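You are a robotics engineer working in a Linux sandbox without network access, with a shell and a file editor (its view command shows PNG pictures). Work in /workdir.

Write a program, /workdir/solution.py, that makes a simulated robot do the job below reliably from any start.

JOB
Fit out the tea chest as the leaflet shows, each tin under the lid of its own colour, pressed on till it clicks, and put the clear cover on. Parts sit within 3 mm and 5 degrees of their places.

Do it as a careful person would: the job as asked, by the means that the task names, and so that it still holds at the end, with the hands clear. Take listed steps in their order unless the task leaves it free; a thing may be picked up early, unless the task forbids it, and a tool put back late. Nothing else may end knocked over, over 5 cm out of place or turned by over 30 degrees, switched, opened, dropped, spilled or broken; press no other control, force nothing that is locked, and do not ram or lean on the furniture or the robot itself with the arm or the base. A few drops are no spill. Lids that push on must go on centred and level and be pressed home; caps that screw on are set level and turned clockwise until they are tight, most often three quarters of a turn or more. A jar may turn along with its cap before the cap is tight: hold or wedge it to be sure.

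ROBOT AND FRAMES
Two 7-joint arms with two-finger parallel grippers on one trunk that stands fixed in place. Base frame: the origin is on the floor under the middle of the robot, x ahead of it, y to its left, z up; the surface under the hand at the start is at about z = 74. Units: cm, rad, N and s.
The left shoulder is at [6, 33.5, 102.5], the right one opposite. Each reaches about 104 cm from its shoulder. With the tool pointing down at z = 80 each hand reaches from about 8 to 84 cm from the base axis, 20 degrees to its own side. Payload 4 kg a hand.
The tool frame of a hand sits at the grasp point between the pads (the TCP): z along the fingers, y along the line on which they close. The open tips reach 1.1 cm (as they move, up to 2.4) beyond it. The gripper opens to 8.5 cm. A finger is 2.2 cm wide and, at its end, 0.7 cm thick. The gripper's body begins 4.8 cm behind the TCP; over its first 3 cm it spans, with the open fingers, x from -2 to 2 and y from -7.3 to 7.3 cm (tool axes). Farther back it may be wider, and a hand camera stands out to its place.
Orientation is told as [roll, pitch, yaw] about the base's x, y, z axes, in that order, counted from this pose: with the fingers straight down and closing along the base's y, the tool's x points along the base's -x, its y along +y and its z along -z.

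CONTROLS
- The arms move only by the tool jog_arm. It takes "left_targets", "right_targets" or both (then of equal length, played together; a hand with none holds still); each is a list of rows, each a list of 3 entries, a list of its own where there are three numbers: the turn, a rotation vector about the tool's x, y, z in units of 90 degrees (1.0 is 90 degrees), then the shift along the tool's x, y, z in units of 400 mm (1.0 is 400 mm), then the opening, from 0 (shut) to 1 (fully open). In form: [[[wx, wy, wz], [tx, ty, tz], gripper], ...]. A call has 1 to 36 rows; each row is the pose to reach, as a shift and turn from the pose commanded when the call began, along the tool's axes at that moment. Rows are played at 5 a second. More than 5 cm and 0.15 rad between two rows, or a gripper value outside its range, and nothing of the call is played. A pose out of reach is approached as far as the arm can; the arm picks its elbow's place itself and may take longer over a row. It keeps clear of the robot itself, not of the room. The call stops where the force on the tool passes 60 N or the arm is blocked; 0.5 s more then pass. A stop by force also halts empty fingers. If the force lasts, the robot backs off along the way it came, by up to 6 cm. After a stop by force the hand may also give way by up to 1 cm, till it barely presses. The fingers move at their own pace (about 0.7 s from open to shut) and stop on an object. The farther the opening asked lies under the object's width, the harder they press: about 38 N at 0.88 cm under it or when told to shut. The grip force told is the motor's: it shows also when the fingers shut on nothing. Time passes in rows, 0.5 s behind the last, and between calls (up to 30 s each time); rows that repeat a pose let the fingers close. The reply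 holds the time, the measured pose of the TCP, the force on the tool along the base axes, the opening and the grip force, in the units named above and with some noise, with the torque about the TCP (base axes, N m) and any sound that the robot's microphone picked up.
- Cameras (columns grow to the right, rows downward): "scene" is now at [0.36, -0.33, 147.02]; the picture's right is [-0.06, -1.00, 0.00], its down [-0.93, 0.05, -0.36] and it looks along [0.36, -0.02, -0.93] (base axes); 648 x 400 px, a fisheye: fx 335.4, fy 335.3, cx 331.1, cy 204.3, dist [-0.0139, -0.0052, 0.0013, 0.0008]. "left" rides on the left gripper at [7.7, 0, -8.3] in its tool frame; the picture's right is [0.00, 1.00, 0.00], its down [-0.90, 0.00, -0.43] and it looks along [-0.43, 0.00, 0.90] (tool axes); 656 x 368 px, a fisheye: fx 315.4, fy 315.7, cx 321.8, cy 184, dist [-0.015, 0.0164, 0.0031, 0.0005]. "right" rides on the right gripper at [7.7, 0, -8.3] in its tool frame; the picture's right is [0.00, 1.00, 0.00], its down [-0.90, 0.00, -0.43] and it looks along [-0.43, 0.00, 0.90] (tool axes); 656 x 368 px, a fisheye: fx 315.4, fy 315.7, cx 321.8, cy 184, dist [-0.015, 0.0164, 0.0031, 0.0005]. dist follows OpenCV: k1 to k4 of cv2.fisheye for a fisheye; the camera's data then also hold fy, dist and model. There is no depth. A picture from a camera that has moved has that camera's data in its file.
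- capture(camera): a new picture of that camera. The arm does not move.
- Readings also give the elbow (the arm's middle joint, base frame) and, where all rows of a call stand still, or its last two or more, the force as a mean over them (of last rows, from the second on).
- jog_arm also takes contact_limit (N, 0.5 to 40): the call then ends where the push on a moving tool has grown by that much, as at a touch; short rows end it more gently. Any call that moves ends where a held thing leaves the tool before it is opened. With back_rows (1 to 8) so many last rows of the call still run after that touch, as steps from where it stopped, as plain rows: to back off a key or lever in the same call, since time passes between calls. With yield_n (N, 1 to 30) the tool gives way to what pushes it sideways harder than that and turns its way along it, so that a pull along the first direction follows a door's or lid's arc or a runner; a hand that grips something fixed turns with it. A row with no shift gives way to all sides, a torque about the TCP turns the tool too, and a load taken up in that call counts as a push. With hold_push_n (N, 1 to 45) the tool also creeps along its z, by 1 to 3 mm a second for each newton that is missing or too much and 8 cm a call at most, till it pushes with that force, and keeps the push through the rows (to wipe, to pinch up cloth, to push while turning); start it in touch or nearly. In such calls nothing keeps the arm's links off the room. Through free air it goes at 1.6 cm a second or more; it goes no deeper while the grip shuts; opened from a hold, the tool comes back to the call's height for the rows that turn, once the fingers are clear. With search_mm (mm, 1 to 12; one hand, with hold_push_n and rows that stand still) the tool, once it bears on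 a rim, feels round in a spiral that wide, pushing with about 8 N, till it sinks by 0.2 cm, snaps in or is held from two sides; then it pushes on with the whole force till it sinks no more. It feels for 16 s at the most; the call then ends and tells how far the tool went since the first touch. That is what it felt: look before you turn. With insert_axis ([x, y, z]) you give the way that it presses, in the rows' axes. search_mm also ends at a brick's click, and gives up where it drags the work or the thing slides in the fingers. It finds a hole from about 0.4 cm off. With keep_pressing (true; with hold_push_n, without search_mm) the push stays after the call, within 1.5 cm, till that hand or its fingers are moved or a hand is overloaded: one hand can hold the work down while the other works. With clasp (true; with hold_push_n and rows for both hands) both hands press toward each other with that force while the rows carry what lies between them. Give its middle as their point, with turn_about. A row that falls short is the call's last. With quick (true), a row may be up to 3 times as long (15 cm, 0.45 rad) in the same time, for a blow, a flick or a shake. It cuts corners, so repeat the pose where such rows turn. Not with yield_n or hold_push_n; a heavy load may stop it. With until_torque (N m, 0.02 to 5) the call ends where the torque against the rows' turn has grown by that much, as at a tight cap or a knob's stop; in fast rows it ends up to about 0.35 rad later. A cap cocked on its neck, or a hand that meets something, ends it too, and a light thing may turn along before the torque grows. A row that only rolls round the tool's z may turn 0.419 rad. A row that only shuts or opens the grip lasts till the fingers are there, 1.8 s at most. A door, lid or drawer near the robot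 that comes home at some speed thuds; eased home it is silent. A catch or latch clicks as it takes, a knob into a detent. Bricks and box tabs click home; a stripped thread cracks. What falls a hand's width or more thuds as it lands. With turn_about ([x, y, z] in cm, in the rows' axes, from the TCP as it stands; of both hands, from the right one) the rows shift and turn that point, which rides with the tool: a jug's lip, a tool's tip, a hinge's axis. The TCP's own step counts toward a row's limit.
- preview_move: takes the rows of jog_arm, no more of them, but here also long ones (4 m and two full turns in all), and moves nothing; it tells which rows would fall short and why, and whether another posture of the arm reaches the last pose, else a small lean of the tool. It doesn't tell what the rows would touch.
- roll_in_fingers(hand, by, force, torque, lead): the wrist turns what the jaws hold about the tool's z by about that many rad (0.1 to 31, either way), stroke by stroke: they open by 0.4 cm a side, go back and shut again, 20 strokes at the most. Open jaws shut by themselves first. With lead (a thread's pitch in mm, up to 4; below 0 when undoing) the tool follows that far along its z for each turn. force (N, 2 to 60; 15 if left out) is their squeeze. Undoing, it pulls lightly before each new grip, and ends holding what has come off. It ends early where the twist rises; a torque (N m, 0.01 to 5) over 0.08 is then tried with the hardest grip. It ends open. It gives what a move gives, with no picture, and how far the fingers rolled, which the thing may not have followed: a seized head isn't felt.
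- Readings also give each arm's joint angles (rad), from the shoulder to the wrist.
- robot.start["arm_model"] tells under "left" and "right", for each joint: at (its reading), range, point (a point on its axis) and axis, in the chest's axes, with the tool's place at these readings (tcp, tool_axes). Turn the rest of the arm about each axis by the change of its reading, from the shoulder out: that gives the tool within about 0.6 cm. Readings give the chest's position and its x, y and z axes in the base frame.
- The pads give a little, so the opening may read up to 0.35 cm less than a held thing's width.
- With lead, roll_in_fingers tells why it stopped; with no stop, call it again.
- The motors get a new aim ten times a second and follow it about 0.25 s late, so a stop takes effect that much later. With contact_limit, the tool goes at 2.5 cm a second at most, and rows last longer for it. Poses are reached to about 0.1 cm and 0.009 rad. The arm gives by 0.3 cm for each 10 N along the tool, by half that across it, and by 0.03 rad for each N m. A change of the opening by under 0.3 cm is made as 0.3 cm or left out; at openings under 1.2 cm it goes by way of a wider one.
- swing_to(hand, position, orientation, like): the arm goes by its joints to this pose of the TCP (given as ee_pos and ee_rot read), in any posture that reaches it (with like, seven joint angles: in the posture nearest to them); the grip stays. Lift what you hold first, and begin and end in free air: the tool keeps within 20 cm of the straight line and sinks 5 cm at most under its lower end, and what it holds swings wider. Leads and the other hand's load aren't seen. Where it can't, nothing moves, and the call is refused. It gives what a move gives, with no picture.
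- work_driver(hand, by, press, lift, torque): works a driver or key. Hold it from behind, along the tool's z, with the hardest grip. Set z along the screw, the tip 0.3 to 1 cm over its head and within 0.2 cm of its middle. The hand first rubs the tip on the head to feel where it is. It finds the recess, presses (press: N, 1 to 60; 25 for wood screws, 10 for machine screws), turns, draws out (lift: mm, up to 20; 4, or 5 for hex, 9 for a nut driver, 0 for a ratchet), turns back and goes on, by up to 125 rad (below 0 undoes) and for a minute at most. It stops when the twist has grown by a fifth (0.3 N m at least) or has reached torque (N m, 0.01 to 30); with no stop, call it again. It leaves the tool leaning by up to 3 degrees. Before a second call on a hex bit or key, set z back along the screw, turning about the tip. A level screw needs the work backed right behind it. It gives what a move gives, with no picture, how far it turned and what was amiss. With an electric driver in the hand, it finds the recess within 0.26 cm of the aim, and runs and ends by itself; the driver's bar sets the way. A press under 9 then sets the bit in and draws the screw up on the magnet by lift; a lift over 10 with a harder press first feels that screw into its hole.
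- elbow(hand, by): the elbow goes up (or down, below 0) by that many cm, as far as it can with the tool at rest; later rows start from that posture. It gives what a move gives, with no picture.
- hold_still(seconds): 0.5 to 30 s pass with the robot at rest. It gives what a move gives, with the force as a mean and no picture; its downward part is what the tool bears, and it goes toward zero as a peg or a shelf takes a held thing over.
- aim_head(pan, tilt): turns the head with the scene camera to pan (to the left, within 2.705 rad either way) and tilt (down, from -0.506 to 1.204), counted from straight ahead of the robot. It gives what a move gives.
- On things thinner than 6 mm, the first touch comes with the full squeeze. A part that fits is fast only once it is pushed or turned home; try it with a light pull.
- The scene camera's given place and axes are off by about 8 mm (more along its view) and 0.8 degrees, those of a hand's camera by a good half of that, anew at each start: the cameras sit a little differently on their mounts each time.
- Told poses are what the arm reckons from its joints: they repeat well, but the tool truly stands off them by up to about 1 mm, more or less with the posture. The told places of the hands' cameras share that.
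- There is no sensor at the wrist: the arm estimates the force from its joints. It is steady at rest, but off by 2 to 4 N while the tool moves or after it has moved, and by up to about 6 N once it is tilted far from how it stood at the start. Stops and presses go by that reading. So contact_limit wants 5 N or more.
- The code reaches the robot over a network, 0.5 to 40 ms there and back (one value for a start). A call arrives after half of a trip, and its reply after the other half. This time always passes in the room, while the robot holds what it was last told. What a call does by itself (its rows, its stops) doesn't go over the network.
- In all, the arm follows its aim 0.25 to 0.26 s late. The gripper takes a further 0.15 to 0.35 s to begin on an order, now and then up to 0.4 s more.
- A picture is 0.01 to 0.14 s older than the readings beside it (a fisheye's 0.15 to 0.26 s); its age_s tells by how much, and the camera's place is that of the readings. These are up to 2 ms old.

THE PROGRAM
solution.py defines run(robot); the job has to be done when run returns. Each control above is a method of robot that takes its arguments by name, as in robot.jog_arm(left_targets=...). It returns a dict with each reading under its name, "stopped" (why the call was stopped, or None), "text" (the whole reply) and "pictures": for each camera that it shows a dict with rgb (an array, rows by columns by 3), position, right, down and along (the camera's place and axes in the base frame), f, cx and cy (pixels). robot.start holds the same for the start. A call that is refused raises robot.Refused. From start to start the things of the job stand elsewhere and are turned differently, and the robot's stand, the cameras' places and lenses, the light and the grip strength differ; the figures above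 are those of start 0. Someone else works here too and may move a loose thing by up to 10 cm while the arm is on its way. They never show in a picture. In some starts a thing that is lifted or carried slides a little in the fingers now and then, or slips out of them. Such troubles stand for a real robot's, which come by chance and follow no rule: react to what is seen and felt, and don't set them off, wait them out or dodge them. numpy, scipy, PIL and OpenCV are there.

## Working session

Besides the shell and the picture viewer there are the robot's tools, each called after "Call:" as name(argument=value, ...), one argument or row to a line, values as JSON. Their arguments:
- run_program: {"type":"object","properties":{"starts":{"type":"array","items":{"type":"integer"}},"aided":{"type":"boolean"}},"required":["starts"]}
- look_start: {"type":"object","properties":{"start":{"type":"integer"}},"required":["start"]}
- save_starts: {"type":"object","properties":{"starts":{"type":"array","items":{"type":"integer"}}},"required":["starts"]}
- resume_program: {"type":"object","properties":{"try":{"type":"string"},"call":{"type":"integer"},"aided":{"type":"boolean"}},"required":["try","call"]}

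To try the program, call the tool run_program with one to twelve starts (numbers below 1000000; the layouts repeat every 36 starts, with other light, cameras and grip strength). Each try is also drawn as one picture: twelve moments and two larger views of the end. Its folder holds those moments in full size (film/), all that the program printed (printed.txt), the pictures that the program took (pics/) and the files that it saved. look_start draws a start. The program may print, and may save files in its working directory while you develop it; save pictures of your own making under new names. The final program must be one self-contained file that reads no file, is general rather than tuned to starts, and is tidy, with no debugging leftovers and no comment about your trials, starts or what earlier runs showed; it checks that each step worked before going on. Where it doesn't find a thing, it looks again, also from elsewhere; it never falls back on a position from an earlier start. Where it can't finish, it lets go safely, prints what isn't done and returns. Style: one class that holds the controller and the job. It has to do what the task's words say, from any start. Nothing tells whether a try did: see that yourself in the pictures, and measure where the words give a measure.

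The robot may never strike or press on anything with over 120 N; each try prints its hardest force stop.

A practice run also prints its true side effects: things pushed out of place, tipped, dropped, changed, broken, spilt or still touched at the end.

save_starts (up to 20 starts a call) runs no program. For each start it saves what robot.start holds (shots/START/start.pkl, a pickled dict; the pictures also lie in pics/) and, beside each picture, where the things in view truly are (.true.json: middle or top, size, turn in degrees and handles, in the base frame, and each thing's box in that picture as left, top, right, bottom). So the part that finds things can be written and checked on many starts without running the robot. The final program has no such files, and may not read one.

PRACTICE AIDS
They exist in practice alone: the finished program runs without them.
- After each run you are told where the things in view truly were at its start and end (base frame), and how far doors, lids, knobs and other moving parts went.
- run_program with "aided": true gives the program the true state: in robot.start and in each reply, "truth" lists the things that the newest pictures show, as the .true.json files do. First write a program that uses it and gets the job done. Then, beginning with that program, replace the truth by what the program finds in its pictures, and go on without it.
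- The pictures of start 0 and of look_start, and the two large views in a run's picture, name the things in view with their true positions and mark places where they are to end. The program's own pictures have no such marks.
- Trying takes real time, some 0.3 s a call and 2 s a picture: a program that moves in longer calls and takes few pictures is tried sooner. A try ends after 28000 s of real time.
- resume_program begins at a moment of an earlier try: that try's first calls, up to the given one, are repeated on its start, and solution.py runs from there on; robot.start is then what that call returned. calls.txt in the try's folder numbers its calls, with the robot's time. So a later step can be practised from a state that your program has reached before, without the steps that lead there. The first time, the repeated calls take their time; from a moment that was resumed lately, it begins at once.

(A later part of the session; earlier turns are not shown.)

```bash
cd /workdir && sed -n 420,860p dev/job.py
```

```text
                      if t.pose is not None and t is not thing]
            room = self.clearance(np.insert(spots, 2, height + 0.3, axis=1), wooden)
            spots = spots[room > {"scoop": 0, "rack": 3, "cover": 5.5}[thing.kind]]
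        if thing is not self.leaflet and self.leaflet.pose is not None:
            across, behind, _ = self.apply(inv(self.leaflet.pose), np.insert(spots, 2, height, axis=1)).T
            spots = spots[(np.abs(across) > 21) | (behind < 0)]
        points, names = marks[0]
        seeds = np.column_stack([spots, np.zeros(len(spots))])
        if thing.kind not in ("chest", "leaflet"):
            middle = np.array([(x, y, points[0, 2]) for x in (-1, 0, 1) for y in (-1, 0, 1)])
            spots = spots[np.argsort(-rate(seeds, [(middle, names)]))[:2500]]
        places = np.array([(*spot, yaw) for spot in spots for yaw in yaws])
        places = places[np.argsort(-rate(places, [(points[::3], names)]))[:6000]]
        best = places[np.argsort(-rate(places, marks))[:6]]
        steps = np.array([(x, y, t) for x in (-1, 0, 1) for y in (-1, 0, 1) for t in (-1, 0, 1)])
        for size in (0.6, 0.4, 0.3, 0.15):
            places = (best[:, None] + steps * size * (step, step, 0.15)).reshape(-1, 3)
            scores = rate(places, marks).reshape(len(best), -1)
            best = places.reshape(len(best), -1, 3)[np.arange(len(best)), scores.argmax(1)]
        x, y, yaw = best[scores.max(1).argmax()]
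        return self.frame(x, y, height, yaw), scores.max()

    # ---------------------------------------------------------------- finding a part that has fallen

    @staticmethod
    def paints(thing):
        """The colours of a thing's first solid, and of its second one where they differ."""
        return {"tin": [[thing.colour], ["tea"]], "lid": [[thing.colour]],
                "short": [["pale", "wood"]], "long": [["pale", "wood"]],
                "scoop": [["wood"], ["brass", "yellow"]],
                "leaflet": [[colour[0] for colour in COLOURS]]}.get(thing.kind, [["wood"]])

    def depths(self, view, scenery):
        """A picture of how far these solids are from the camera, up to FAR."""
        height, width = view.rgb.shape[:2]
        lens = view.lens
        pixels = np.dstack(np.meshgrid(range(0, width, 2), range(0, height, 2))).reshape(-1, 2) + 0.5
        flat = (pixels - (lens["cx"], lens["cy"])) / (lens["f"], lens["fy"])
        radius = norm(flat, axis=1, keepdims=True) + 1e-9
        angle = radius / np.polyval([*lens["dist"][::-1], 1], radius ** 2)
        ends = self.apply(view.pose, FAR * np.c_[flat / radius * np.sin(angle), np.cos(angle)])
        depths = FAR * self.sight(view.pose[:3, 3], ends, scenery).reshape(height // 2, -1)
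        return cv2.resize(depths, (width, height), interpolation=cv2.INTER_NEAREST)

    def evidence(self, view, part):
        """How far each pixel speaks for each of the part's paints, and the depth of known things.

        A colour says nothing where a known thing has it too.
        """
        shares = self.colour_shares(view)
        others = [(sum(self.paints(t), ["brass"] * (t.colour == "yellow")),
                   self.depths(view, [(t.pose, self.opaque(t))])) for t in self.known(part)]
        others.append((list(shares), self.depths(view, view.fingers)))
        nearest = np.min([depths for _, depths in others], 0)
        maps = []
        for names in self.paints(part):
            telling = 0
            for name in names:
                alike = np.any([depths < np.minimum(nearest + 0.1, FAR)
                                for paints, depths in others if name in paints], 0)
                telling += shares[name] * (1 - cv2.dilate(alike.astype(np.uint8), np.ones((7, 7))))
            maps.append(telling ** 2 - 0.4 * (1 - sum(shares[name] for name in names)))
        return np.dstack(maps), nearest

    def agreement(self, clues, skin, turns, places, blur):
        """For a skin at each of these turns and places: the area that fits the pictures, and all its area in them."""
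        world = np.einsum("nij,pj->npi", turns, skin[:, :3]) + places[:, None]
        normals = np.einsum("nij,pj->npi", turns, skin[:, 3:6])
        fitting, whole = 0, 1e-6
        for view, maps, depths in clues:
            rays = view.pose[:3, 3] - world
            distances = norm(rays, axis=-1)
            pixels = self.project(view, world)
            areas = skin[:, 6] * np.maximum((normals * rays).sum(-1) / distances, 0)
            at = tuple(np.clip(np.round(pixels[..., ::-1]), 0, np.array(depths.shape) - 1).astype(int).T)
            seen = self.inside(view, pixels, 2) & (distances < depths[at].T + 0.5)
            blurred = cv2.GaussianBlur(maps, (0, 0), blur * view.lens["f"] / np.median(distances))
            values = np.atleast_3d(blurred)[(*at, skin[:, 7:].astype(int))].T
            fitting, whole = fitting + (areas * seen * values).sum(1), whole + areas.sum(1)
        return fitting - whole * np.maximum(TABLE - world[..., 2].min(1), 0) / 2, whole

    def search_fallen(self, views, part, near=None, within=20.0):
        """The pose, in any attitude, at which the part's colours fit the pictures best, and how well."""
        solids, middle = self.opaque(part), self.middle(part)
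        skin = self.skin(solids, 0.45)
        skin = skin[self.clearance(skin[:, :3] + 0.05 * skin[:, 3:6], [(np.eye(4), solids)]) > 0]
        if part.kind == "tin":
            skin = skin[(skin[:, 7] == 0) | (skin[:, 5] > 0)]
        skin[:, :3] -= middle
        squares = np.abs(skin[:, :3]).max(0) ** 2
        levers = np.sqrt(squares.sum() - squares)
        clues = [(view, *self.evidence(view, part)) for view in views]

        spots = np.vstack([np.insert(self.spots(near, within, 1.0), 2, TABLE + z, axis=1)
                           for z in np.arange(0.5, middle[2] + 7)])
        specks = np.array([(0, 0, 0, *UP, 1, paint) for paint in range(len(self.paints(part)))])
        likely = self.agreement([(view, maps.clip(0), depths) for view, maps, depths in clues], specks,
                                np.tile(np.eye(3), (len(spots), 1, 1)), spots, 0.8)[0]
        spots = spots[np.argsort(-likely)[:300]]
        random = np.random.default_rng(self.searches)
        self.searches += 1
        turns = Rotation.random(6000, random_state=random)
        places, kin = spots[random.integers(len(spots), size=6000)], 1
        for size, keep in zip(np.geomspace(1.5, 0.08, 30), np.geomspace(80, 4, 30).astype(int)):
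            some = random.permutation(skin)[:int(120 / min(size, 1))]
            fitting, whole = self.agreement(clues, some, turns.as_matrix(), places, max(0.4 * size, 0.12))
            scores = fitting - 0.2 * whole
            best = scores.reshape(-1, kin).argmax(1) + np.arange(0, len(scores), kin)
            best, kin = best[np.argsort(-scores[best])[:keep]], 30
            nudges = random.normal(size=(keep * kin, 6)) * size * random.random((keep * kin, 1))
            nudges[::kin] = 0
            turns = turns[best.repeat(kin)] * Rotation.from_rotvec(nudges[:, 3:] / levers)
            places = places[best.repeat(kin)] + nudges[:, :3]
        pose = self.frame(*places[0])
        pose[:3, :3] = turns[0].as_matrix()
        return pose @ self.frame(*-middle), fitting[best[0]] / whole[best[0]]

    def lights(self, views, thing, points):
        """For each view the log of the red light at these points, and which of them it shows."""
        others = [(t.pose, self.opaque(t)) for t in self.known(thing)]
        for view in views:
            pixels = self.project(view, points)
            hidden = self.hidden(view.pose[:3, 3], points.reshape(-1, 3) + 0.2 * UP, others + view.fingers)
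            yield (np.log(self.sample(view.rgb, pixels)[..., 0].clip(0) + 6),
                   self.inside(view, pixels, 3) & ~hidden.reshape(points.shape[:-1]))

    def gap_contrast(self, views, thing, pose):
        """How much darker than their sides the thing's slots or notches are, at this pose."""
        gaps = np.array(GAPS[thing.kind])
        points = self.apply(pose, gaps[:, None, :3] + np.array([[-0.8], [0], [0.8]]) * gaps[:, None, 3:])
        return sum((np.minimum(light[:, 0], light[:, 2]) - light[:, 1])[seen.all(1)].sum()
                   for light, seen in self.lights(views, thing, points))

    def hollowness(self, views, part, pose):
        """Above 0 if the side of a lid or of the scoop's bowl that should be open shows an inner wall."""
        x, z, radius, way = (0, 0, 2.4, -1) if part.kind == "lid" else (3.55, 2.2, 0.7, 1)
        points = self.apply(pose, [[(x + r * np.cos(a), r * np.sin(a), z) for a in CIRCLE]
                                   for r in radius * np.array([0.4, 0.7, 0.85, 1])])
        total = 0.0
        for view, (light, seen) in zip(views, self.lights(views, part, points)):
            ray = view.pose[:3, 3] - points[0, 0]
            if way * ray @ pose[:3, 2] > 0.3 * norm(ray) and seen.mean() > 0.5:
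                total += min(np.ptp(np.percentile(light[seen], (4, 60))), 0.4) - 0.15
        return total

    def settled(self, views, part, pose):
        """A rough pose put the right way round, and flat on the table if it is nearly so."""
        middle = self.middle(part)
        if part.kind in ROUND or part is self.cover:
            x, y, z = pose[:3, 2 * (part.kind in ROUND)]
            pitch = np.arccos(np.clip(z, -1, 1)) - (part is self.cover) * PI / 2
            pose = self.frame(*self.apply(pose, middle), np.arctan2(y, x), pitch) @ self.frame(*-middle)
        if part.kind in HALF_LENGTH:
            ways = [self.turned(pose, middle, yaw, 0, roll) @ self.frame(x) for yaw in (0, PI)
                    for roll in (0, PI) for x in np.linspace(-0.6, 0.6, 7)]
            pose = max(ways, key=lambda p: self.gap_contrast(views, part, p))
        elif part.kind in ("lid", "scoop"):
            pose = max((pose, self.turned(pose, middle, 0, 0, PI)), key=lambda p: self.hollowness(views, part, p))
        level = self.frame(*self.apply(pose, middle))
        axis = pose[:3, np.abs(pose[2, :3]).argmax()]
        level[:3, :3] = Rotation.from_rotvec(np.cross(axis * np.sign(axis[2]), UP)).as_matrix() @ pose[:3, :3]
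        level = level @ self.frame(*-middle)
        level = self.raised(level, TABLE - self.apply(level, self.skin(SOLIDS[part.kind], 0.7)[:, :3])[:, 2].min())
        points = self.skin(self.opaque(part), 0.7)[:, :3]
        return level if norm(self.apply(level - pose, points), axis=1).max() < 0.55 else pose

    # ---------------------------------------------------------------- measuring things by edges

    @staticmethod
    def box_edges(eye, x, a, b, z, back, front, inward=False):
        """Points on the four level edges of a box at height z: place, tangent, outward, kind.

        An edge is of the kind `front` where the face under it shows, and else of the kind `back`.
        """
        rows = []
        for out, along, reach, half in (((1, 0, 0), (0, 1, 0), a, b), ((-1, 0, 0), (0, 1, 0), a, b),
                                        ((0, 1, 0), (1, 0, 0), b, a), ((0, -1, 0), (1, 0, 0), b, a)):
            out, along = np.array(out, float), np.array(along, float)
            end = max(half - 0.35, 0.3 * half)
            for s in np.linspace(-end, end, max(4, int(half * 4))):
                point = np.array([x, 0, z]) + out * reach + along * s
                normal = -out if inward else out
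                facing = (eye - point) @ normal / norm(eye - point)
                kind = back if facing < 0.01 else front if facing > 0.12 or front != BRIGHTNESS else None
                if kind is not None:
                    rows.append([*point, *along, *normal, kind])
        return rows

    @staticmethod
    def round_edges(eye, x, radius, z, back, front):
        """The same for a circle."""
        rows = []
        for angle in np.arange(48) * PI / 24:
            out = np.array([np.cos(angle), np.sin(angle), 0])
            point = np.array([x, 0, z]) + out * radius
            facing = (eye - point) @ out / norm(eye - point)
            kind = back if back == front or facing < 0.02 else front if facing > 0.12 else None
            if kind is not None:
                rows.append([*point, -out[1], out[0], 0, *out, kind])
        return rows

    def outline(self, kind, eye):
        """The edges of a thing that can be measured from this eye, in the thing's frame."""
        box, circle = self.box_edges, self.round_edges
        if kind == "chest":
            rows = (box(eye, 0, *BASE_HALF, 0, None, REDNESS)
                    + box(eye, 0, *BASE_HALF, LEDGE, REDNESS, BRIGHTNESS)
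                    + box(eye, 0, *LIP_HALF, RIM, REDNESS, BRIGHTNESS)
                    + box(eye, 0, *INSIDE_HALF, RIM, ANY, BRIGHTNESS, True))
            rows = [r for r in rows if r[9] != REDNESS or r[2] == 0 or not self.hidden(
                np.array(r[:3]) + 0.08 * np.array(r[6:9]), [2 * np.array(r[:3]) - eye],
                [(np.eye(4), [(0, 0, *BASE_HALF, 0, 0, LEDGE)])])[0]]
            for x, divider in zip(SLOTS, self.dividers):
                if divider.stage == "done" and self.dividers[-1].stage != "done":
                    rows += [r for r in box(eye, x, 0.25, 5.8, FLOOR + 3.4, BRIGHTNESS, BRIGHTNESS)
                             if r[4] and abs(r[1]) > 0.7]
        elif kind in HALF_LENGTH:
            half = HALF_LENGTH[kind]
            sides = box(eye, 0, half, 0.25, 3.4, BRIGHTNESS, BRIGHTNESS)
            ends = box(eye, 0, 0.99 * half, 0.25, 3.4, ANY, None) + box(eye, 0, half, 0.25, 0, None, HUE)
            rows = [r for r in sides if r[3] and abs(r[0]) > 0.7] + [r for r in ends if r[4]]
        elif kind == "tin":
            rows = circle(eye, 0, 2.29, 5.17, DARKNESS, DARKNESS)
        elif kind == "lid":
            rows = circle(eye, 0, 2.75, 1.3, ANY, BRIGHTNESS) + circle(eye, 0, 2.75, 0, None, ANY)
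        elif kind == "scoop":
            rows = box(eye, -1.4, 3.6, 0.58, 1.55, ANY, None) + box(eye, -1.4, 3.6, 0.58, 0.05, None, ANY)
            rows = [r for r in rows if r[0] < 1.8] + circle(eye, 3.55, 1.26, 2.2, DARKNESS, DARKNESS)
        else:
            rows = box(eye, 0, 2.97, 0.67, 5.95, REDNESS, None) + box(eye, 0, 2.97, 0.67, 4.55, None, REDNESS)
        return np.array(rows, float).reshape(-1, 10)

    def trace(self, view, edges, pose, camera, reach):
        """Where the picture shows each edge, up to `reach` pixels to the side of its model."""
        at = self.project(view, self.apply(pose, edges[:, :3]), camera)
        along = self.project(view, self.apply(pose, edges[:, :3] + 0.1 * edges[:, 3:6]), camera) - at
        outward = self.project(view, self.apply(pose, edges[:, :3] + 0.1 * edges[:, 6:9]), camera) - at
        along /= norm(along, axis=1, keepdims=True)
        across = along[:, ::-1] * (-1, 1)
        across *= np.sign((across * outward).sum(1, keepdims=True))
        steps = np.arange(-reach - 2, reach + 2.1, 0.5)
        strip = (at[:, None, None] + steps[:, None, None] * across[:, None, None]
                 + np.arange(-1.5, 2)[:, None] * along[:, None, None])
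        profile = self.sample(view.rgb, strip).mean(2)
        profile /= profile.mean((1, 2), keepdims=True) + 10
        slope = gaussian_filter1d(profile, 1.4, axis=1, order=1)
        shade = profile[:, :len(steps) // 3].mean(1, keepdims=True)
        shade /= norm(shade, axis=2, keepdims=True) + 1e-6
        signals = np.array([slope[..., 1] - slope[..., 0], -slope.mean(2), slope.mean(2),
                            norm(np.cross(slope, shade), axis=2), norm(slope, axis=2) / 1.5])
        rows = np.arange(len(edges))
        signal = signals[edges[:, 9].astype(int), rows]
        peak = (signal * (1 - 0.4 * (steps / reach) ** 2))[:, 4:-4].argmax(1) + 4
        around = peak[:, None] + (-1, 0, 1)
        peak = np.take_along_axis(around, np.take_along_axis(signal, around, 1).argmax(1)[:, None], 1)[:, 0]
        before, top, after = (signal[rows, peak + k] for k in (-1, 0, 1))
        offset = steps[peak] + 0.25 * (before - after) / np.minimum(before - 2 * top + after, -1e-9)
        found = (top > 0.01) & (top >= before) & (top >= after)
        return at + across * np.where(found, offset, 0)[:, None], across, found

    def fit(self, views, thing, pose, slack, reaches, pivot=None, mount_slack=0.0):
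        """Move the thing's model onto its edges in the views.

        `slack` is how far the pose may be off along and about the x, y, z of `pivot`, a frame on
        the thing (shifts, then yaw, pitch, roll). With `mount_slack` the camera's seat is fitted too.
        Gives the pose, the least share of confirmed edges in any view or direction, and the camera's shift.
        """
        pivot = np.eye(4) if pivot is None else pivot
        slack = np.r_[slack, mount_slack * np.array([1, 1, 1, 0.02, 0.02, 0.02])]
        free = np.flatnonzero(slack)
        x = np.zeros(len(free))
        others = [(t.pose, self.opaque(t)) for t in self.known(thing)]

        def unpack(values):
            change = np.zeros(12)
            change[free] = values * slack[free]
            return pose @ pivot @ self.frame(*change[:6]) @ inv(pivot), self.frame(*change[6:])

        def misses(values):
            moved, shift = unpack(values)
            return [((self.project(view, self.apply(moved, points), view.pose @ shift) - at) * across).sum(1)
                    for view, points, at, across, _ in traces]

        sights = []
        for view in views:
            eye = view.pose[:3, 3]
            edges = self.outline(thing.kind, self.apply(inv(pose), eye))
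            points = self.apply(pose, edges[:, :3] + 0.05 * edges[:, 6:9] + 0.04 * UP)
            beside = self.apply(pose, edges[:, :3] + 0.25 * edges[:, 6:9] + 0.04 * UP)
            seen = self.inside(view, self.project(view, points), 6)
            seen &= ~self.hidden(eye, points, others + view.fingers + [(pose, self.opaque(thing))])
            seen &= ~self.hidden(eye, beside, others + view.fingers)
            crosswise = np.abs(edges[:, 3]) < 0.7
            if thing is self.chest and (seen & crosswise).sum() < 10:
                seen &= ~crosswise
            if seen.sum() >= 8:
                sights.append((view, edges[seen]))
        if len(sights) <= len(views) / 2:
            return pose, 0.0, np.eye(4)
        for reach in reaches:
            moved, shift = unpack(x)
            traces = []
            for view, edges in sights:
                at, across, found = self.trace(view, edges, moved, view.pose @ shift, reach)
                traces.append((view, edges[found, :3], at[found], across[found], found))
            for _ in range(4):
                miss = np.concatenate(misses(x))
                slopes = np.column_stack([(np.concatenate(misses(x + 1e-3 * e)) - miss) / 1e-3
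                                          for e in np.eye(len(x))])
                weight = 1 / (1 + (4 * miss / reach) ** 2)
                x -= np.linalg.solve(slopes.T @ (slopes * weight[:, None]) + np.eye(len(x)),
                                     slopes.T @ (weight * miss) + x)
        for miss, (*_, found) in zip(misses(x), traces):
            found[found] = np.abs(miss) < 1.2
        confirmed = np.concatenate([found for *_, found in traces])
        lengthwise = np.abs(np.concatenate([edges[:, 3] for _, edges in sights])) > 0.7
        shares = [found.mean() for *_, found in traces]
        shares += [confirmed[group].mean() for group in (lengthwise, ~lengthwise) if group.sum() > 3]
        moved, shift = unpack(x)
        return moved, min(shares), shift

    def fit_level(self, views, thing, pose, reaches=(9, 6, 4, 2.5, 2), rise=0.0):
        """Fit a thing that stands level, at a height that is known within `rise`."""
        slack = (1, 1, rise, 0 if thing.kind in ROUND else 0.1, 0, 0)
        pose = self.fit(views, thing, pose, slack, reaches[:-2])[0]
        return self.fit(views, thing, pose, slack, reaches[-2:])[:2]

    # ---------------------------------------------------------------- moving

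    def tool(self, hand):
        roll, pitch, yaw = self.state[hand + "_ee_rot"]
        return self.frame(*self.state[hand + "_ee_pos"], yaw, pitch, roll) @ TOOL_DOWN

    @staticmethod
    def stance(pose):
        """A tool's x, y, z, its yaw, and its swing from straight down about the base's x and y."""
        turn = Rotation.from_matrix((pose @ TOOL_DOWN)[:3, :3])
        yaw = 2 * np.arctan2(*turn.as_quat()[2:])
        return np.r_[pose[:3, 3], yaw, (turn * Rotation.from_rotvec(-yaw * UP)).as_rotvec()[:2]]

    def posed(self, stance):
        pose = self.frame(*stance[:4]) @ TOOL_DOWN
        pose[:3, :3] = Rotation.from_rotvec([*stance[4:], 0]).as_matrix() @ pose[:3, :3]
        return pose

    def yaw(self, pose):
        return self.stance(pose)[3]

    @staticmethod
    def to_wrist(hand, pose):
        """From the shoulder to the wrist, with the tool at this pose."""
        return pose[..., :3, 3] - WRIST_LENGTH * pose[..., :3, 2] - SHOULDER * (1, SIDE[hand], 1)

    @staticmethod
    def bearing(hand, point):
        """The direction in which a point lies from the shoulder."""
        return np.arctan2(point[1] - SHOULDER[1] * SIDE[hand], point[0] - SHOULDER[0])

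    def forearm(self, hand, pose):
        """The direction of the forearm, with the tool at this pose and the elbow up."""
        arm = self.to_wrist(hand, pose)
        length = norm(arm)
        fold = np.arccos(np.clip((length ** 2 + FOREARM ** 2 - UPPER_ARM ** 2) / (2 * length * FOREARM), -1, 1))
        rise = np.arcsin(arm[2] / length) - fold
        return np.r_[np.cos(rise) * arm[:2] / norm(arm[:2]), np.sin(rise)]

    def twist(self, hand, pose):
        """The tool's turn on the wrist; the last joint ends near 0 and near a full turn."""
        hinge = np.cross(self.forearm(hand, pose), pose[:3, 2])
        return np.arctan2(-hinge @ pose[:3, 0], hinge @ pose[:3, 1]) % (2 * PI)

    @staticmethod
    def nearest(height):
        """How near over the shoulder the wrist may come, before the arm folds up or the upper arm stands upright."""
        below_elbow = np.clip(UPPER_ARM * np.sin(STEEPEST) - height, 0, FOREARM)
        return max(np.sqrt(max(REACH_MIN ** 2 - height ** 2, 0)),
                   UPPER_ARM * np.cos(STEEPEST) + np.sqrt(FOREARM ** 2 - below_elbow ** 2))

    def strain(self, hand, pose):
        """0 for a pose that is easy to reach, and about 1 for each cm that it is out of reach."""
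        arm = self.to_wrist(hand, pose)
        forearm = self.forearm(hand, pose)
        bend = np.arccos(forearm @ pose[:3, 2])
        level = np.cross(UP, forearm) / norm(forearm[:2])
        folded = np.cross(forearm, pose[:3, 2]) @ level + abs(pose[:3, 2] @ level)
        return (max(0, norm(arm) - REACH_MAX) + max(0, self.nearest(arm[2]) - norm(arm[:2]))
                + 10 * (max(0, bend - 1.95) + max(0, 0.25 - min(bend, folded)))
                + 10 * max(0, abs(self.twist(hand, pose) - PI) - (PI - 0.4)))

    def jog(self, hand, poses, **options):
        """Play these poses; gives whether the hand got to the last one unhindered."""
        poses = list(poses)
        while poses:
            back, rows = inv(self.tool(hand)), []
            while poses and len(rows) < 36:
                step = back @ poses[0]
                turn = Rotation.from_matrix(step[:3, :3]).as_rotvec()
                if rows and norm(turn) > 2.9:
                    break
                rows.append([(turn / (PI / 2)).tolist(), (step[:3, 3] / 40).tolist(),
                             float(np.clip(self.opening[hand] / 8.5, 0, 1))])
                aim = poses.pop(0)
            self.state = self.robot.jog_arm(**{hand + "_targets": rows}, **options)
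            self.clicked |= bool(re.search("^heard.*(snap|click)", self.state["text"], re.MULTILINE))
            miss = inv(aim) @ self.tool(hand)
            if self.state["stopped"] or norm(miss[:3, 3]) > 1.0 or np.trace(miss[:3, :3]) < 2.997:
                return False
        return True

    def line(self, start, end, step, turn=0.0):
        """Poses at most `step` apart on the straight way between two, with a yaw of about `turn`."""
        a, b = self.stance(start), self.stance(end)
        b[3] += 2 * PI * np.round((a[3] + turn - b[3]) / (2 * PI))
        count = int(np.ceil(max(norm((b - a)[:3]) / step, (abs((b - a)[3]) + norm((b - a)[4:])) / 0.14, 1)))
        return [self.posed(a + (b - a) * k / count) for k in range(1, count + 1)]

    def move(self, hand, pose, step=2.0, rest=0, **options):
        return self.jog(hand, self.line(self.tool(hand), pose, step) + [pose] * rest, **options)

    def bulk(self, hand):
        """Outer points of the hand and of what it holds, in the tool's frame."""
        points, part = self.hand_points(self.opening[hand]), self.held[hand]
        if part:
            points = np.r_[points, self.apply(part.grip, self.skin(SOLIDS[part.kind], 1.5)[:, :3])]
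        return points

    def leaflet_room(self, points):
        """How far the nearest of the points is from the leaflet or from the wall behind it."""
        wall = 17 - self.apply(inv(self.leaflet.pose), points)[..., 1]
        return np.minimum(self.clearance(points, [(self.leaflet.pose, SOLIDS["leaflet"])]), wall).min(-1)

    def off_leaflet(self, pose, points):
        """The pose, drawn back as far as it takes to keep these points of the tool off the leaflet."""
        while self.leaflet.pose is not None and self.leaflet_room(self.apply(pose, points)) < 2.2:
            pose = self.frame(x=-1) @ pose
        return pose

    def within_reach(self, hand, pose):
        """The pose, shifted level to or from the shoulder as far as the arm's reach asks."""
        arm = self.to_wrist(hand, pose)
        flat = norm(arm[:2])
```

```bash
cd /workdir && sed -n 860,1290p dev/job.py
```

```text
        flat = norm(arm[:2])
        least, most = self.nearest(arm[2]), np.sqrt(max((REACH_MAX + 0.8) ** 2 - arm[2] ** 2, 1))
        return self.frame(*(arm[:2] / flat * (np.clip(flat, least, most) - flat))) @ pose

    def travel(self, hand, goal, rest=3):
        """Go to a pose over the top of all things and round the leaflet, turning as the wrist allows."""
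        def aloft(pose):
            lift = max(0, CLEAR - self.apply(pose, bulk)[:, 2].min())
            return self.within_reach(hand, self.raised(pose, lift))

        bulk, start = self.bulk(hand), self.tool(hand)
        up, over = aloft(start), aloft(goal)
        arms = [self.to_wrist(hand, p) for p in (up, over)]
        wanted = (self.twist(hand, over) - PI + SIDE[hand] * self.state[hand + "_joint angles"][6]
                  + np.arctan2(arms[1][1], arms[1][0]) - np.arctan2(arms[0][1], arms[0][0]))
        way = self.line(up, over, 3.5, wanted)
        if len(way) > 1:
            way = [self.off_leaflet(aloft(pose), bulk) for pose in [up, *way]]
        poses = []
        for pose in [up, *way, over, goal]:
            last = poses[-1] if poses else start
            if np.abs(pose - last).max() > 1e-3:
                poses += self.line(last, pose, 2.0 if pose is up or pose is goal else 3.6)
        return self.jog(hand, poses + [goal] * rest)

    def set_opening(self, hand, width):
        self.opening[hand] = width
        self.jog(hand, [self.tool(hand)] * 2)

    def contorted(self, hand):
        """Whether the shoulder or the wrist has turned over, so that its joints will soon be at their ends."""
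        joints = self.state[hand + "_joint angles"]
        return joints[1] < 0 or abs(joints[4]) > 1.7

    def park(self, hand):
        """Take a hand to its own side, out of the other's way and the head's view, with the elbow up."""
        goal = self.frame(41, 51 * SIDE[hand], 97, PI) @ TOOL_DOWN
        arrived = norm(self.tool(hand)[:3, 3] - goal[:3, 3]) < 1 or self.travel(hand, goal)
        if not arrived or self.contorted(hand):
            self.move(hand, self.within_reach(hand, self.raised(self.tool(hand), 6)))
            self.state = self.robot.swing_to(hand=hand, position=goal[:3, 3].tolist(),
                                             orientation=[0, 0, PI], like=ELBOW_UP)

    def take_over(self, hand):
        """Make a hand ready to work, with the other one out of its way."""
        self.park("left" if hand == "right" else "right")
        if self.contorted(hand):
            self.park(hand)

    def viewpoint(self, hand, target, yaw, distance, pitch=0.3):
        """A pose in reach from which the hand's camera looks at the target."""
        mount, bulk = self.mount[hand], self.bulk(hand)
        options = []
        for more in (0, 0.15, -0.15, -0.3, 0.3, -0.45):
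            for roll in (0, 0.15, -0.15, 0.3, -0.3):
                pose = self.frame(yaw=yaw, pitch=pitch + more, roll=roll) @ TOOL_DOWN
                pose[:3, 3] = target - pose[:3, :3] @ (mount[:3, 3] + distance * mount[:3, 2])
                cramped = max(0, 2.5 - self.leaflet_room(self.apply(pose, bulk)))
                options.append((0.3 * (self.strain(hand, pose) + cramped) + abs(more) + 1.5 * abs(roll), pose))
        return self.off_leaflet(self.within_reach(hand, min(options, key=lambda o: o[0])[1]), bulk)

    def look_at(self, hand, thing, distance, aside=0.0):
        """A picture of a thing from above, taken with the wrist turned about as it is."""
        self.opening[hand] = self.opening[hand] if self.held[hand] else 8.5
        yaw = self.yaw(self.tool(hand))
        top = self.apply(thing.pose, min(max(solid[6] for solid in SOLIDS[thing.kind]), 6) * UP)
        target = self.apply(self.frame(*top, yaw), (0, aside, 0))
        self.travel(hand, self.viewpoint(hand, target, yaw, distance))
        return self.past_load(self.look(hand))

    def survey(self, hand, point, distance, aside=0):
        """Pictures of a place from four sides; with `aside` it lies off the pictures' middle."""
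        self.take_over(hand)
        self.opening[hand] = 8.5
        bearing = self.bearing(hand, point)
        views = []
        for twist in (0.8, 2.35, 3.9, 5.45)[::1 if self.twist(hand, self.tool(hand)) < PI else -1]:
            target = self.apply(self.frame(*point, bearing + twist), (0, aside * np.sin(2 * twist), 0))
            self.travel(hand, self.viewpoint(hand, target, bearing + twist, distance, 0))
            views.append(self.look(hand))
        return views

    # ---------------------------------------------------------------- taking stock

    def head_views(self):
        """Pictures of the whole table, with the hands out of the way and the head turned anew for each."""
        for hand in SIDE:
            self.park(hand)
        for pan, tilt in ((0, 1.0), (0.3, 0.9), (-0.3, 0.9), (0, 1.2)):
            self.robot.aim_head(pan=pan, tilt=tilt)
            self.state = self.robot.hold_still(seconds=0.5)
            yield self.look("scene")

    def overview(self, things):
        """Find things with the head's camera, looking again in other ways for those it misses."""
        for view in self.head_views():
            missing = []
            for thing in things:
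                pose, score = self.search(view, thing)
                if score > 0.55:
                    self.note(thing, pose)
                else:
                    missing.append(thing)
            things = missing
            if not things:
                break
        return things

    def note(self, thing, pose):
        """Record a thing's pose, with those of the parts that it carries."""
        if thing is self.chest and thing.pose is not None:
            if pose[:3, 0] @ thing.pose[:3, 0] < 0:
                pose = pose @ self.frame(yaw=PI)
            for part in self.parts:
                if part.stage in ("placed", "done"):
                    part.pose = pose @ inv(thing.pose) @ part.pose
        if thing is self.rack:
            for divider, y in zip(self.dividers, RACK_ROWS):
                if divider.racked:
                    divider.pose = pose @ self.frame(0, y, RACK_FLOOR)
        thing.pose = pose

    def calibrate(self, hand):
        """Measure the chest, and how the camera sits on the hand, from four sides."""
        for _ in range(3):
            middle = self.apply(self.chest.pose, 3 * UP)
            views = self.survey(hand, middle, 23, 6)
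            pose, score = self.search(views[-1], self.chest, middle)
            pose = self.fit_level(views[-1:], self.chest, pose, (12, 9, 6, 4, 3))[0]
            for reaches in ((16, 12, 8, 5), (4, 2.5, 2)):
                pose, share, shift = self.fit(views, self.chest, pose, (1, 1, 0, 0.1, 0, 0), reaches,
                                              mount_slack=0.5)
                for view in views:
                    view.pose = view.pose @ shift
            if share > 0.6:
                self.mount[hand] = inv(views[0].tool) @ views[0].pose
                self.chest.pose = max((pose, pose @ self.frame(yaw=PI)),
                                      key=lambda p: self.gap_contrast(views, self.chest, p))
                return
            self.overview([self.chest])
        raise RuntimeError("the chest could not be measured")

    def locate(self, view, part):
        """Measure a part that stands about where it was last seen; gives whether it was found."""
        pose, score = part.pose, 1.0
        if part.racked:
            row = self.frame(0, RACK_ROWS[[d is part for d in self.dividers].index(True)], RACK_FLOOR)
            pose, score = self.search(view, self.rack, self.rack.pose[:3, 3])
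            pose = pose @ row if score > 0.5 else part.pose
        elif part.kind not in HALF_LENGTH:
            pose, score = self.search(view, part, part.pose[:3, 3])
        if score < 0.5 and not part.racked:
            return False
        pose, share = self.fit_level([view], part, pose, (14, 9, 6, 4, 2.5, 2))
        if share > SEEN and part.racked:
            self.note(self.rack, pose @ inv(row))
        elif share > SEEN:
            part.pose = pose
        return share > SEEN

    def locate_neighbours(self, view, part):
        for other in self.known(part):
            if other.kind in ROUND and other.stage == "ready" and norm((other.pose - part.pose)[:3, 3]) < 20:
                self.locate(view, other)

    def find(self, hand, thing):
        """Look for an upright thing from higher up; gives whether it was found."""
        view = self.look_at(hand, thing, 28, 9 * (thing.kind == "tin"))
        pose, score = self.search(view, thing, thing.pose[:3, 3], 16)
        if thing is self.chest:
            pose, score = max((self.fit_level([view], thing, guess, (12, 9, 6, 4, 3, 2))
                               for guess in (thing.pose, pose)), key=lambda fit: fit[1])
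        if score > 0.6:
            self.note(thing, pose)
        return score > 0.6

    def find_anywhere(self, hand, thing):
        """Look for a thing with the hand's camera, and else with the head's; gives whether the hand's saw it."""
        close = self.find(hand, thing)
        if not close and self.overview([thing]):
            raise RuntimeError(f"the {thing.name} is not to be found")
        return close

    def find_fallen(self, part):
        """Find a part however it lies: round the place where it was lost, or else anywhere on the table."""
        near = self.apply(part.pose, self.middle(part))
        for attempt in range(5):
            views = self.survey("left" if near[1] > 0 else "right", near, 24)
            self.locate_neighbours(views[attempt % 4], part)
            pose, quality = self.search_fallen(views, part, near)
            seen = quality > 0.3
            if not seen:
                pose, quality = self.search_fallen(list(self.head_views()), part)
            last, near = near, self.apply(pose, self.middle(part))
            part.pose = self.settled(views, part, pose) if seen else pose
            if seen and norm(near - last) < 9:
                return
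        raise RuntimeError(f"the {part.name} is not to be found")

    # ---------------------------------------------------------------- planning a grasp

    def grasps(self, part):
        """Ways to hold a part: the tool's pose in the part's frame, and the width between the pads.

        A grasp that is not `direct` only serves to set the part down at a handier place.
        """
        kind = part.kind
        spots = {"short": [(0, 1.9, 0), (0, 1.9, PI)], "long": [(0, 1.9, 0), (0, 1.9, PI)],
                 "tin": [(0, 4.2, 0)], "lid": [(0, 0.25, 0)],
                 "scoop": [(-3.8, 0.7, 0), (-3.8, 0.7, PI)],
                 "cover": [(0, 4.7, turn) for turn in (0, PI, PI / 2, -PI / 2)]}[kind]
        for x, z, yaw in spots:
            by_ends = abs(np.sin(yaw)) > 0.5
            width = 6.0 if by_ends else WIDTH[kind]
            for lean in (0, 0.1, -0.1, 0.2, -0.2, 0.3, -0.3, 0.4, -0.4, 0.5, -0.5, 0.6, 0.7):
                lift = 0 if kind in HALF_LENGTH else 1.1 * abs(np.sin(lean))
                pose = self.frame(x, 0, z + lift, yaw, lean) @ self.frame(z=self.tip(width)) @ TOOL_DOWN
                direct = abs(lean) < 0.55 and (kind != "scoop" or -0.55 < lean * np.cos(yaw) < 0.15)
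                yield SimpleNamespace(pose=pose, width=width, upright=True, direct=direct,
                                      cost=(25 if kind in HALF_LENGTH else 4) * abs(lean) + 1.5 * by_ends
                                      + 4 * (not direct))

    def homes(self, part):
        """The poses that a part may have in the chest, in the chest's frame."""
        if part.kind == "scoop":
            return [part.home @ self.frame(5, pitch=SCOOP_TILT) @ self.frame(-5)]
        turns = {"short": (0, PI), "cover": (0, PI), "long": (0,)}.get(part.kind, PI / 4 + np.arange(4) * PI / 2)
        return [part.home @ self.frame(yaw=turn) for turn in turns]

    def reach_cost(self, hand, pose, lift):
        return 5 * max(self.strain(hand, pose), self.strain(hand, self.raised(pose, lift)))

    def plan(self, part):
        """The best hand and grasp for taking the part from where it is to where it belongs."""
        turns = CIRCLE if part.kind in ROUND else [0]
        tilts = {"short": 0.03, "long": 0.03, "scoop": 0.1}.get(part.kind, 0) * np.arange(-3, 4)
        tilts = np.unique(tilts)
        scenery = self.scenery(part)
        options = []
        for grasp in self.grasps(part):
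            opening = grasp.width + GAP[part.kind]
            points = np.r_[self.hand_points(opening), self.hand_points(grasp.width)]
            tips = self.apply(grasp.pose, self.tip(grasp.width) * UP)
            picks = [part.pose @ self.frame(*tips + abs(tilt) * UP, turn, 0, tilt) @ self.frame(*-tips) @ grasp.pose
                     for turn in turns for tilt in tilts]
            room = self.clearance(np.array([self.apply(p, points) for p in picks]), scenery).min(1)
            extras = 6 * np.maximum(0, 1.2 - room) + 30 * np.abs(np.tile(tilts, len(turns)))
            for hand in SIDE:
                places = [self.chest.pose @ home @ grasp.pose for home in self.homes(part)]
                twists = np.array([self.twist(hand, p) for p in places])
                costs = [self.reach_cost(hand, p, 5) * grasp.direct for p in places] + 0.15 * np.abs(twists - PI)
                now = self.twist(hand, self.tool(hand))
                for pick, extra in zip(picks, extras):
                    twist = self.twist(hand, pick)
                    total = (grasp.cost + extra + self.reach_cost(hand, pick, 4) + 0.1 * abs(twist - now)
                             + self.misses(part, pick)
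                             + 0.01 * norm(self.to_wrist(hand, pick)) + min(costs + 0.15 * np.abs(twists - twist)))
                    options.append(SimpleNamespace(cost=total, hand=hand, pick=pick, grasp=grasp, opening=opening))
        return min(options, key=lambda option: option.cost)

    # ---------------------------------------------------------------- picking up

    def holds(self, hand):
        """Whether the fingers still have their part; one that is gone is taken to lie below them."""
        part = self.held[hand]
        if part and abs(self.state[hand + "_width"] - part.grasp.width + 0.03) > 0.38:
            x, y = (self.tool(hand) @ part.grip)[:2, 3]
            part.pose, part.stage, self.held[hand] = self.frame(x, y, TABLE), "astray", None
            home = self.chest.pose @ part.home
            if part is self.scoop and norm(home[:2, 3] - (x, y)) < 5:
                part.pose, part.stage = home, "placed"
            self.move(hand, self.within_reach(hand, self.raised(self.tool(hand), 4)))
        return self.held[hand] is not None

    def lookout(self, hand, part, pick, higher):
        """A pose over this one from which the camera sees a divider from above, other parts from the side."""
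        if part.kind in HALF_LENGTH:
            return self.viewpoint(hand, self.apply(part.pose, 3.4 * UP), self.yaw(pick), 21 + higher)
        away = self.frame(yaw=self.yaw(pick))[:3, 0]
        offset = (pick[:3, :3] @ CAMERA_PLACE) @ away
        pose = self.frame(*away * min(0, -7 - offset)) @ self.raised(pick, 6.5 + higher)
        return self.off_leaflet(self.within_reach(hand, pose), self.bulk(hand))

    def approach(self, part):
        """Bring a hand over the part and measure it; gives the plan to take it, or None."""
        plan = self.plan(part)
        for attempt in range(5):
            hand, expected = plan.hand, part.pose
            self.take_over(hand)
            self.opening[hand] = 8.5
            self.travel(hand, self.lookout(hand, part, plan.pick, 1.5 * attempt))
            view = self.look(hand)
            found = self.locate(view, part)
            if found:
                self.locate_neighbours(view, part)
            elif part.racked:
                self.find_anywhere(hand, self.rack)
            elif part.kind in HALF_LENGTH or not self.find(hand, part):
                break
            plan = self.plan(part)
            if found and plan.hand == hand and norm((part.pose - expected)[:3, 3]) < 3.5:
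                return plan
        part.stage, part.racked = "astray", False
        return None

    def grab(self, part, plan, start=None):
        """Come to a part from `start`, or from above, and shut the fingers; gives whether it is held."""
        hand, grasp = plan.hand, plan.grasp
        self.opening[hand] = plan.opening
        if start is None:
            top = part.pose[2, 3] + max(solid[6] for solid in SOLIDS[part.kind])
            start = self.raised(plan.pick, top + 1.2 - self.apply(plan.pick, self.bulk(hand))[:, 2].min())
        part.missed.append(plan.pick)
        if not self.travel(hand, start, rest=2):
            return False
        self.move(hand, plan.pick, step=0.5, contact_limit=10)
        if norm((self.tool(hand) - plan.pick)[:3, 3]) < 0.35:
            self.set_opening(hand, max(0, grasp.width - 1.0))
            width = self.state[hand + "_width"]
            if abs(width - grasp.width) < 0.4:
                part.grip = inv(grasp.pose)
                part.grip[[0, 2], 3] = (inv(self.tool(hand)) @ part.pose)[[0, 2], 3]
                part.grasp, part.hand, part.pose = grasp, hand, None
                part.racked, part.doubt, part.missed = False, None, []
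                self.held[hand] = part
                return True
            self.set_opening(hand, max(plan.opening, width + 0.6))
        self.move(hand, start)
        return False

    def pick(self, part, plan, start=None):
        """Take the part and lift it; gives whether it came along."""
        if self.grab(part, plan, start):
            self.move(plan.hand, self.within_reach(plan.hand, self.raised(self.tool(plan.hand), 2.0)), step=0.7)
        return self.holds(plan.hand)

    def release(self, hand, pose):
        """Let go of the part at this pose, and draw the fingers up and away."""
        part, self.held[hand] = self.held[hand], None
        part.pose = pose
        self.set_opening(hand, part.grasp.width + (0.4 if part.kind == "scoop" else 1.0))
        self.move(hand, self.within_reach(hand, self.raised(self.tool(hand), 3.5)), step=1.2)

    def free_place(self, hand, part, attitude):
        """A pose on the bare table where the hand can set the part down in this attitude."""
        spots = np.array([(x, y, TABLE) for x in range(36, 70, 3) for y in range(-45, 46, 3)])
        points = self.apply(attitude, self.skin(SOLIDS[part.kind], 0.7)[:, :3])
        scenery, bulk = self.scenery(part), self.hand_points(part.grasp.width + 1)
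        room = self.clearance(spots + 0.3 * UP, scenery) - norm(points[:, :2], axis=1).max()
        costs = np.maximum(0, 8 - room) + 0.05 * norm(spots - (52, 20 * SIDE[hand], TABLE), axis=1)
        now = self.twist(hand, self.tool(hand))
        options = []
        for k in np.argsort(costs)[:6]:
            for yaw in CIRCLE:
                pose = self.frame(*spots[k] - points[:, 2].min() * UP, yaw) @ attitude
                tool = pose @ inv(part.grip)
                cramped = max(0, 2 - self.clearance(self.apply(tool, bulk), scenery).min())
                twist = self.twist(hand, tool)
                options.append((costs[k] + 5 * cramped + self.reach_cost(hand, tool, 5)
                                + 0.15 * abs(twist - now) + 0.2 * abs(twist - PI), pose))
        return min(options, key=lambda option: option[0])[1]

    def put_down(self, hand):
        """Set the held part down on the table, upright if the grip allows that."""
        part = self.held[hand]
        attitude = np.eye(4)
        if not part.grasp.upright:
            attitude[:3, :3] = (TOOL_DOWN @ part.grip)[:3, :3]
        pose = self.free_place(hand, part, attitude)
        goal = pose @ inv(part.grip)
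        self.travel(hand, self.raised(goal, 4.5))
        if self.holds(hand):
            self.move(hand, self.raised(goal, -1.0), step=0.4, contact_limit=12)
        if self.holds(hand):
            self.release(hand, pose)

    # ---------------------------------------------------------------- setting a fallen part up again

    def pinches(self, part):
        """Ways to hold a part from any side, each with how much it is to be avoided."""
        x, _, half, thick, _, low, high = SOLIDS[part.kind][0]
        if part.kind in ROUND:
            heights, width = ((1.3, 2.6, 4.3), 5.05) if part.kind == "tin" else ((0.65,), 5.5)
            high = SOLIDS[part.kind][-1][6]
            groups = [([self.frame(z=z, yaw=yaw) for z in heights for yaw in CIRCLE], width, 0)]
            xs, short_of_axis = [0], 2.2
        else:
            xs, z, short_of_axis = x + np.linspace(-1, 1, 7) * (half - 1.2), (low + high) / 2, 0
            heights = (z - 0.8, z + 0.8) if part.kind in HALF_LENGTH else (z,)
            groups = [([self.frame(x, 0, z, yaw) for x in xs for z in heights for yaw in (0, PI)], 2 * thick, 0)]
        if part is not self.cover:
            groups.append(([self.frame(x, 0, (low + high) / 2, roll=s * PI / 2) for x in xs for s in (-1, 1)],
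                           high - low, short_of_axis))
        leans = [self.frame(pitch=lean) for lean in CIRCLE]
        for (lines, width, back), bite in itertools.product(groups, (0.15, 0.4, 0.8, 1.3)):
            hand = self.hand_points(width)
            reach = self.frame(z=self.tip(width) - bite + back) @ TOOL_DOWN
            for line, lean in itertools.product(lines, leans):
                pose = line @ lean @ reach
                upright = (abs(pose[2, 1]) < 0.1 and pose[2, 2] < -0.45
                           and self.apply(pose, hand)[:, 2].min() > 0.1)
                yield SimpleNamespace(pose=pose, width=width, upright=upright, direct=False,
                                      cost=2 * (1.3 - bite) + back / 2 + 0.1 * abs(line[0, 3]))

    def room(self, tools, points, scenery):
        """For each pose of a tool, how free these points of it are, there and on the way in."""
        points = np.vstack([points - back * UP for back in (0, 2.5, 5)])
        world = np.einsum("nij,pj->npi", tools[:, :3, :3], points) + tools[:, None, :3, 3]
        return self.clearance(world, scenery).min(1), world[..., 2].min(1) - TABLE

    def surroundings(self, part):
        return [s for s in self.scenery(part) if self.clearance(part.pose[:3, 3], [s]) < 26]

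    @staticmethod
    def misses(part, pick):
        """How often about this grasp has missed the part where it lies."""
        return sum(np.abs(pick - missed).max() < 0.8 for missed in part.missed)

    def plan_fetch(self, part):
        """The best hand and pinch for lifting a part as it lies, with the plan to hand it over if need be.

        Gives None if no pinch has room and is in reach.
        """
        scenery = self.surroundings(part)
        options = []
        for width, group in itertools.groupby(self.pinches(part), lambda grasp: grasp.width):
            ways = []
            for grasp, tilt in itertools.product(group, (0, 0.25, 0.5) if width < 1.5 else (0,)):
                pick = part.pose @ grasp.pose
                if pick[2, 2] < -0.45 and tilt < abs(pick[2, 1]) + 0.15:
                    pick = self.turned(pick, (self.tip(width) - 0.3) * UP, 0, 0, np.copysign(tilt, pick[2, 1]))
```

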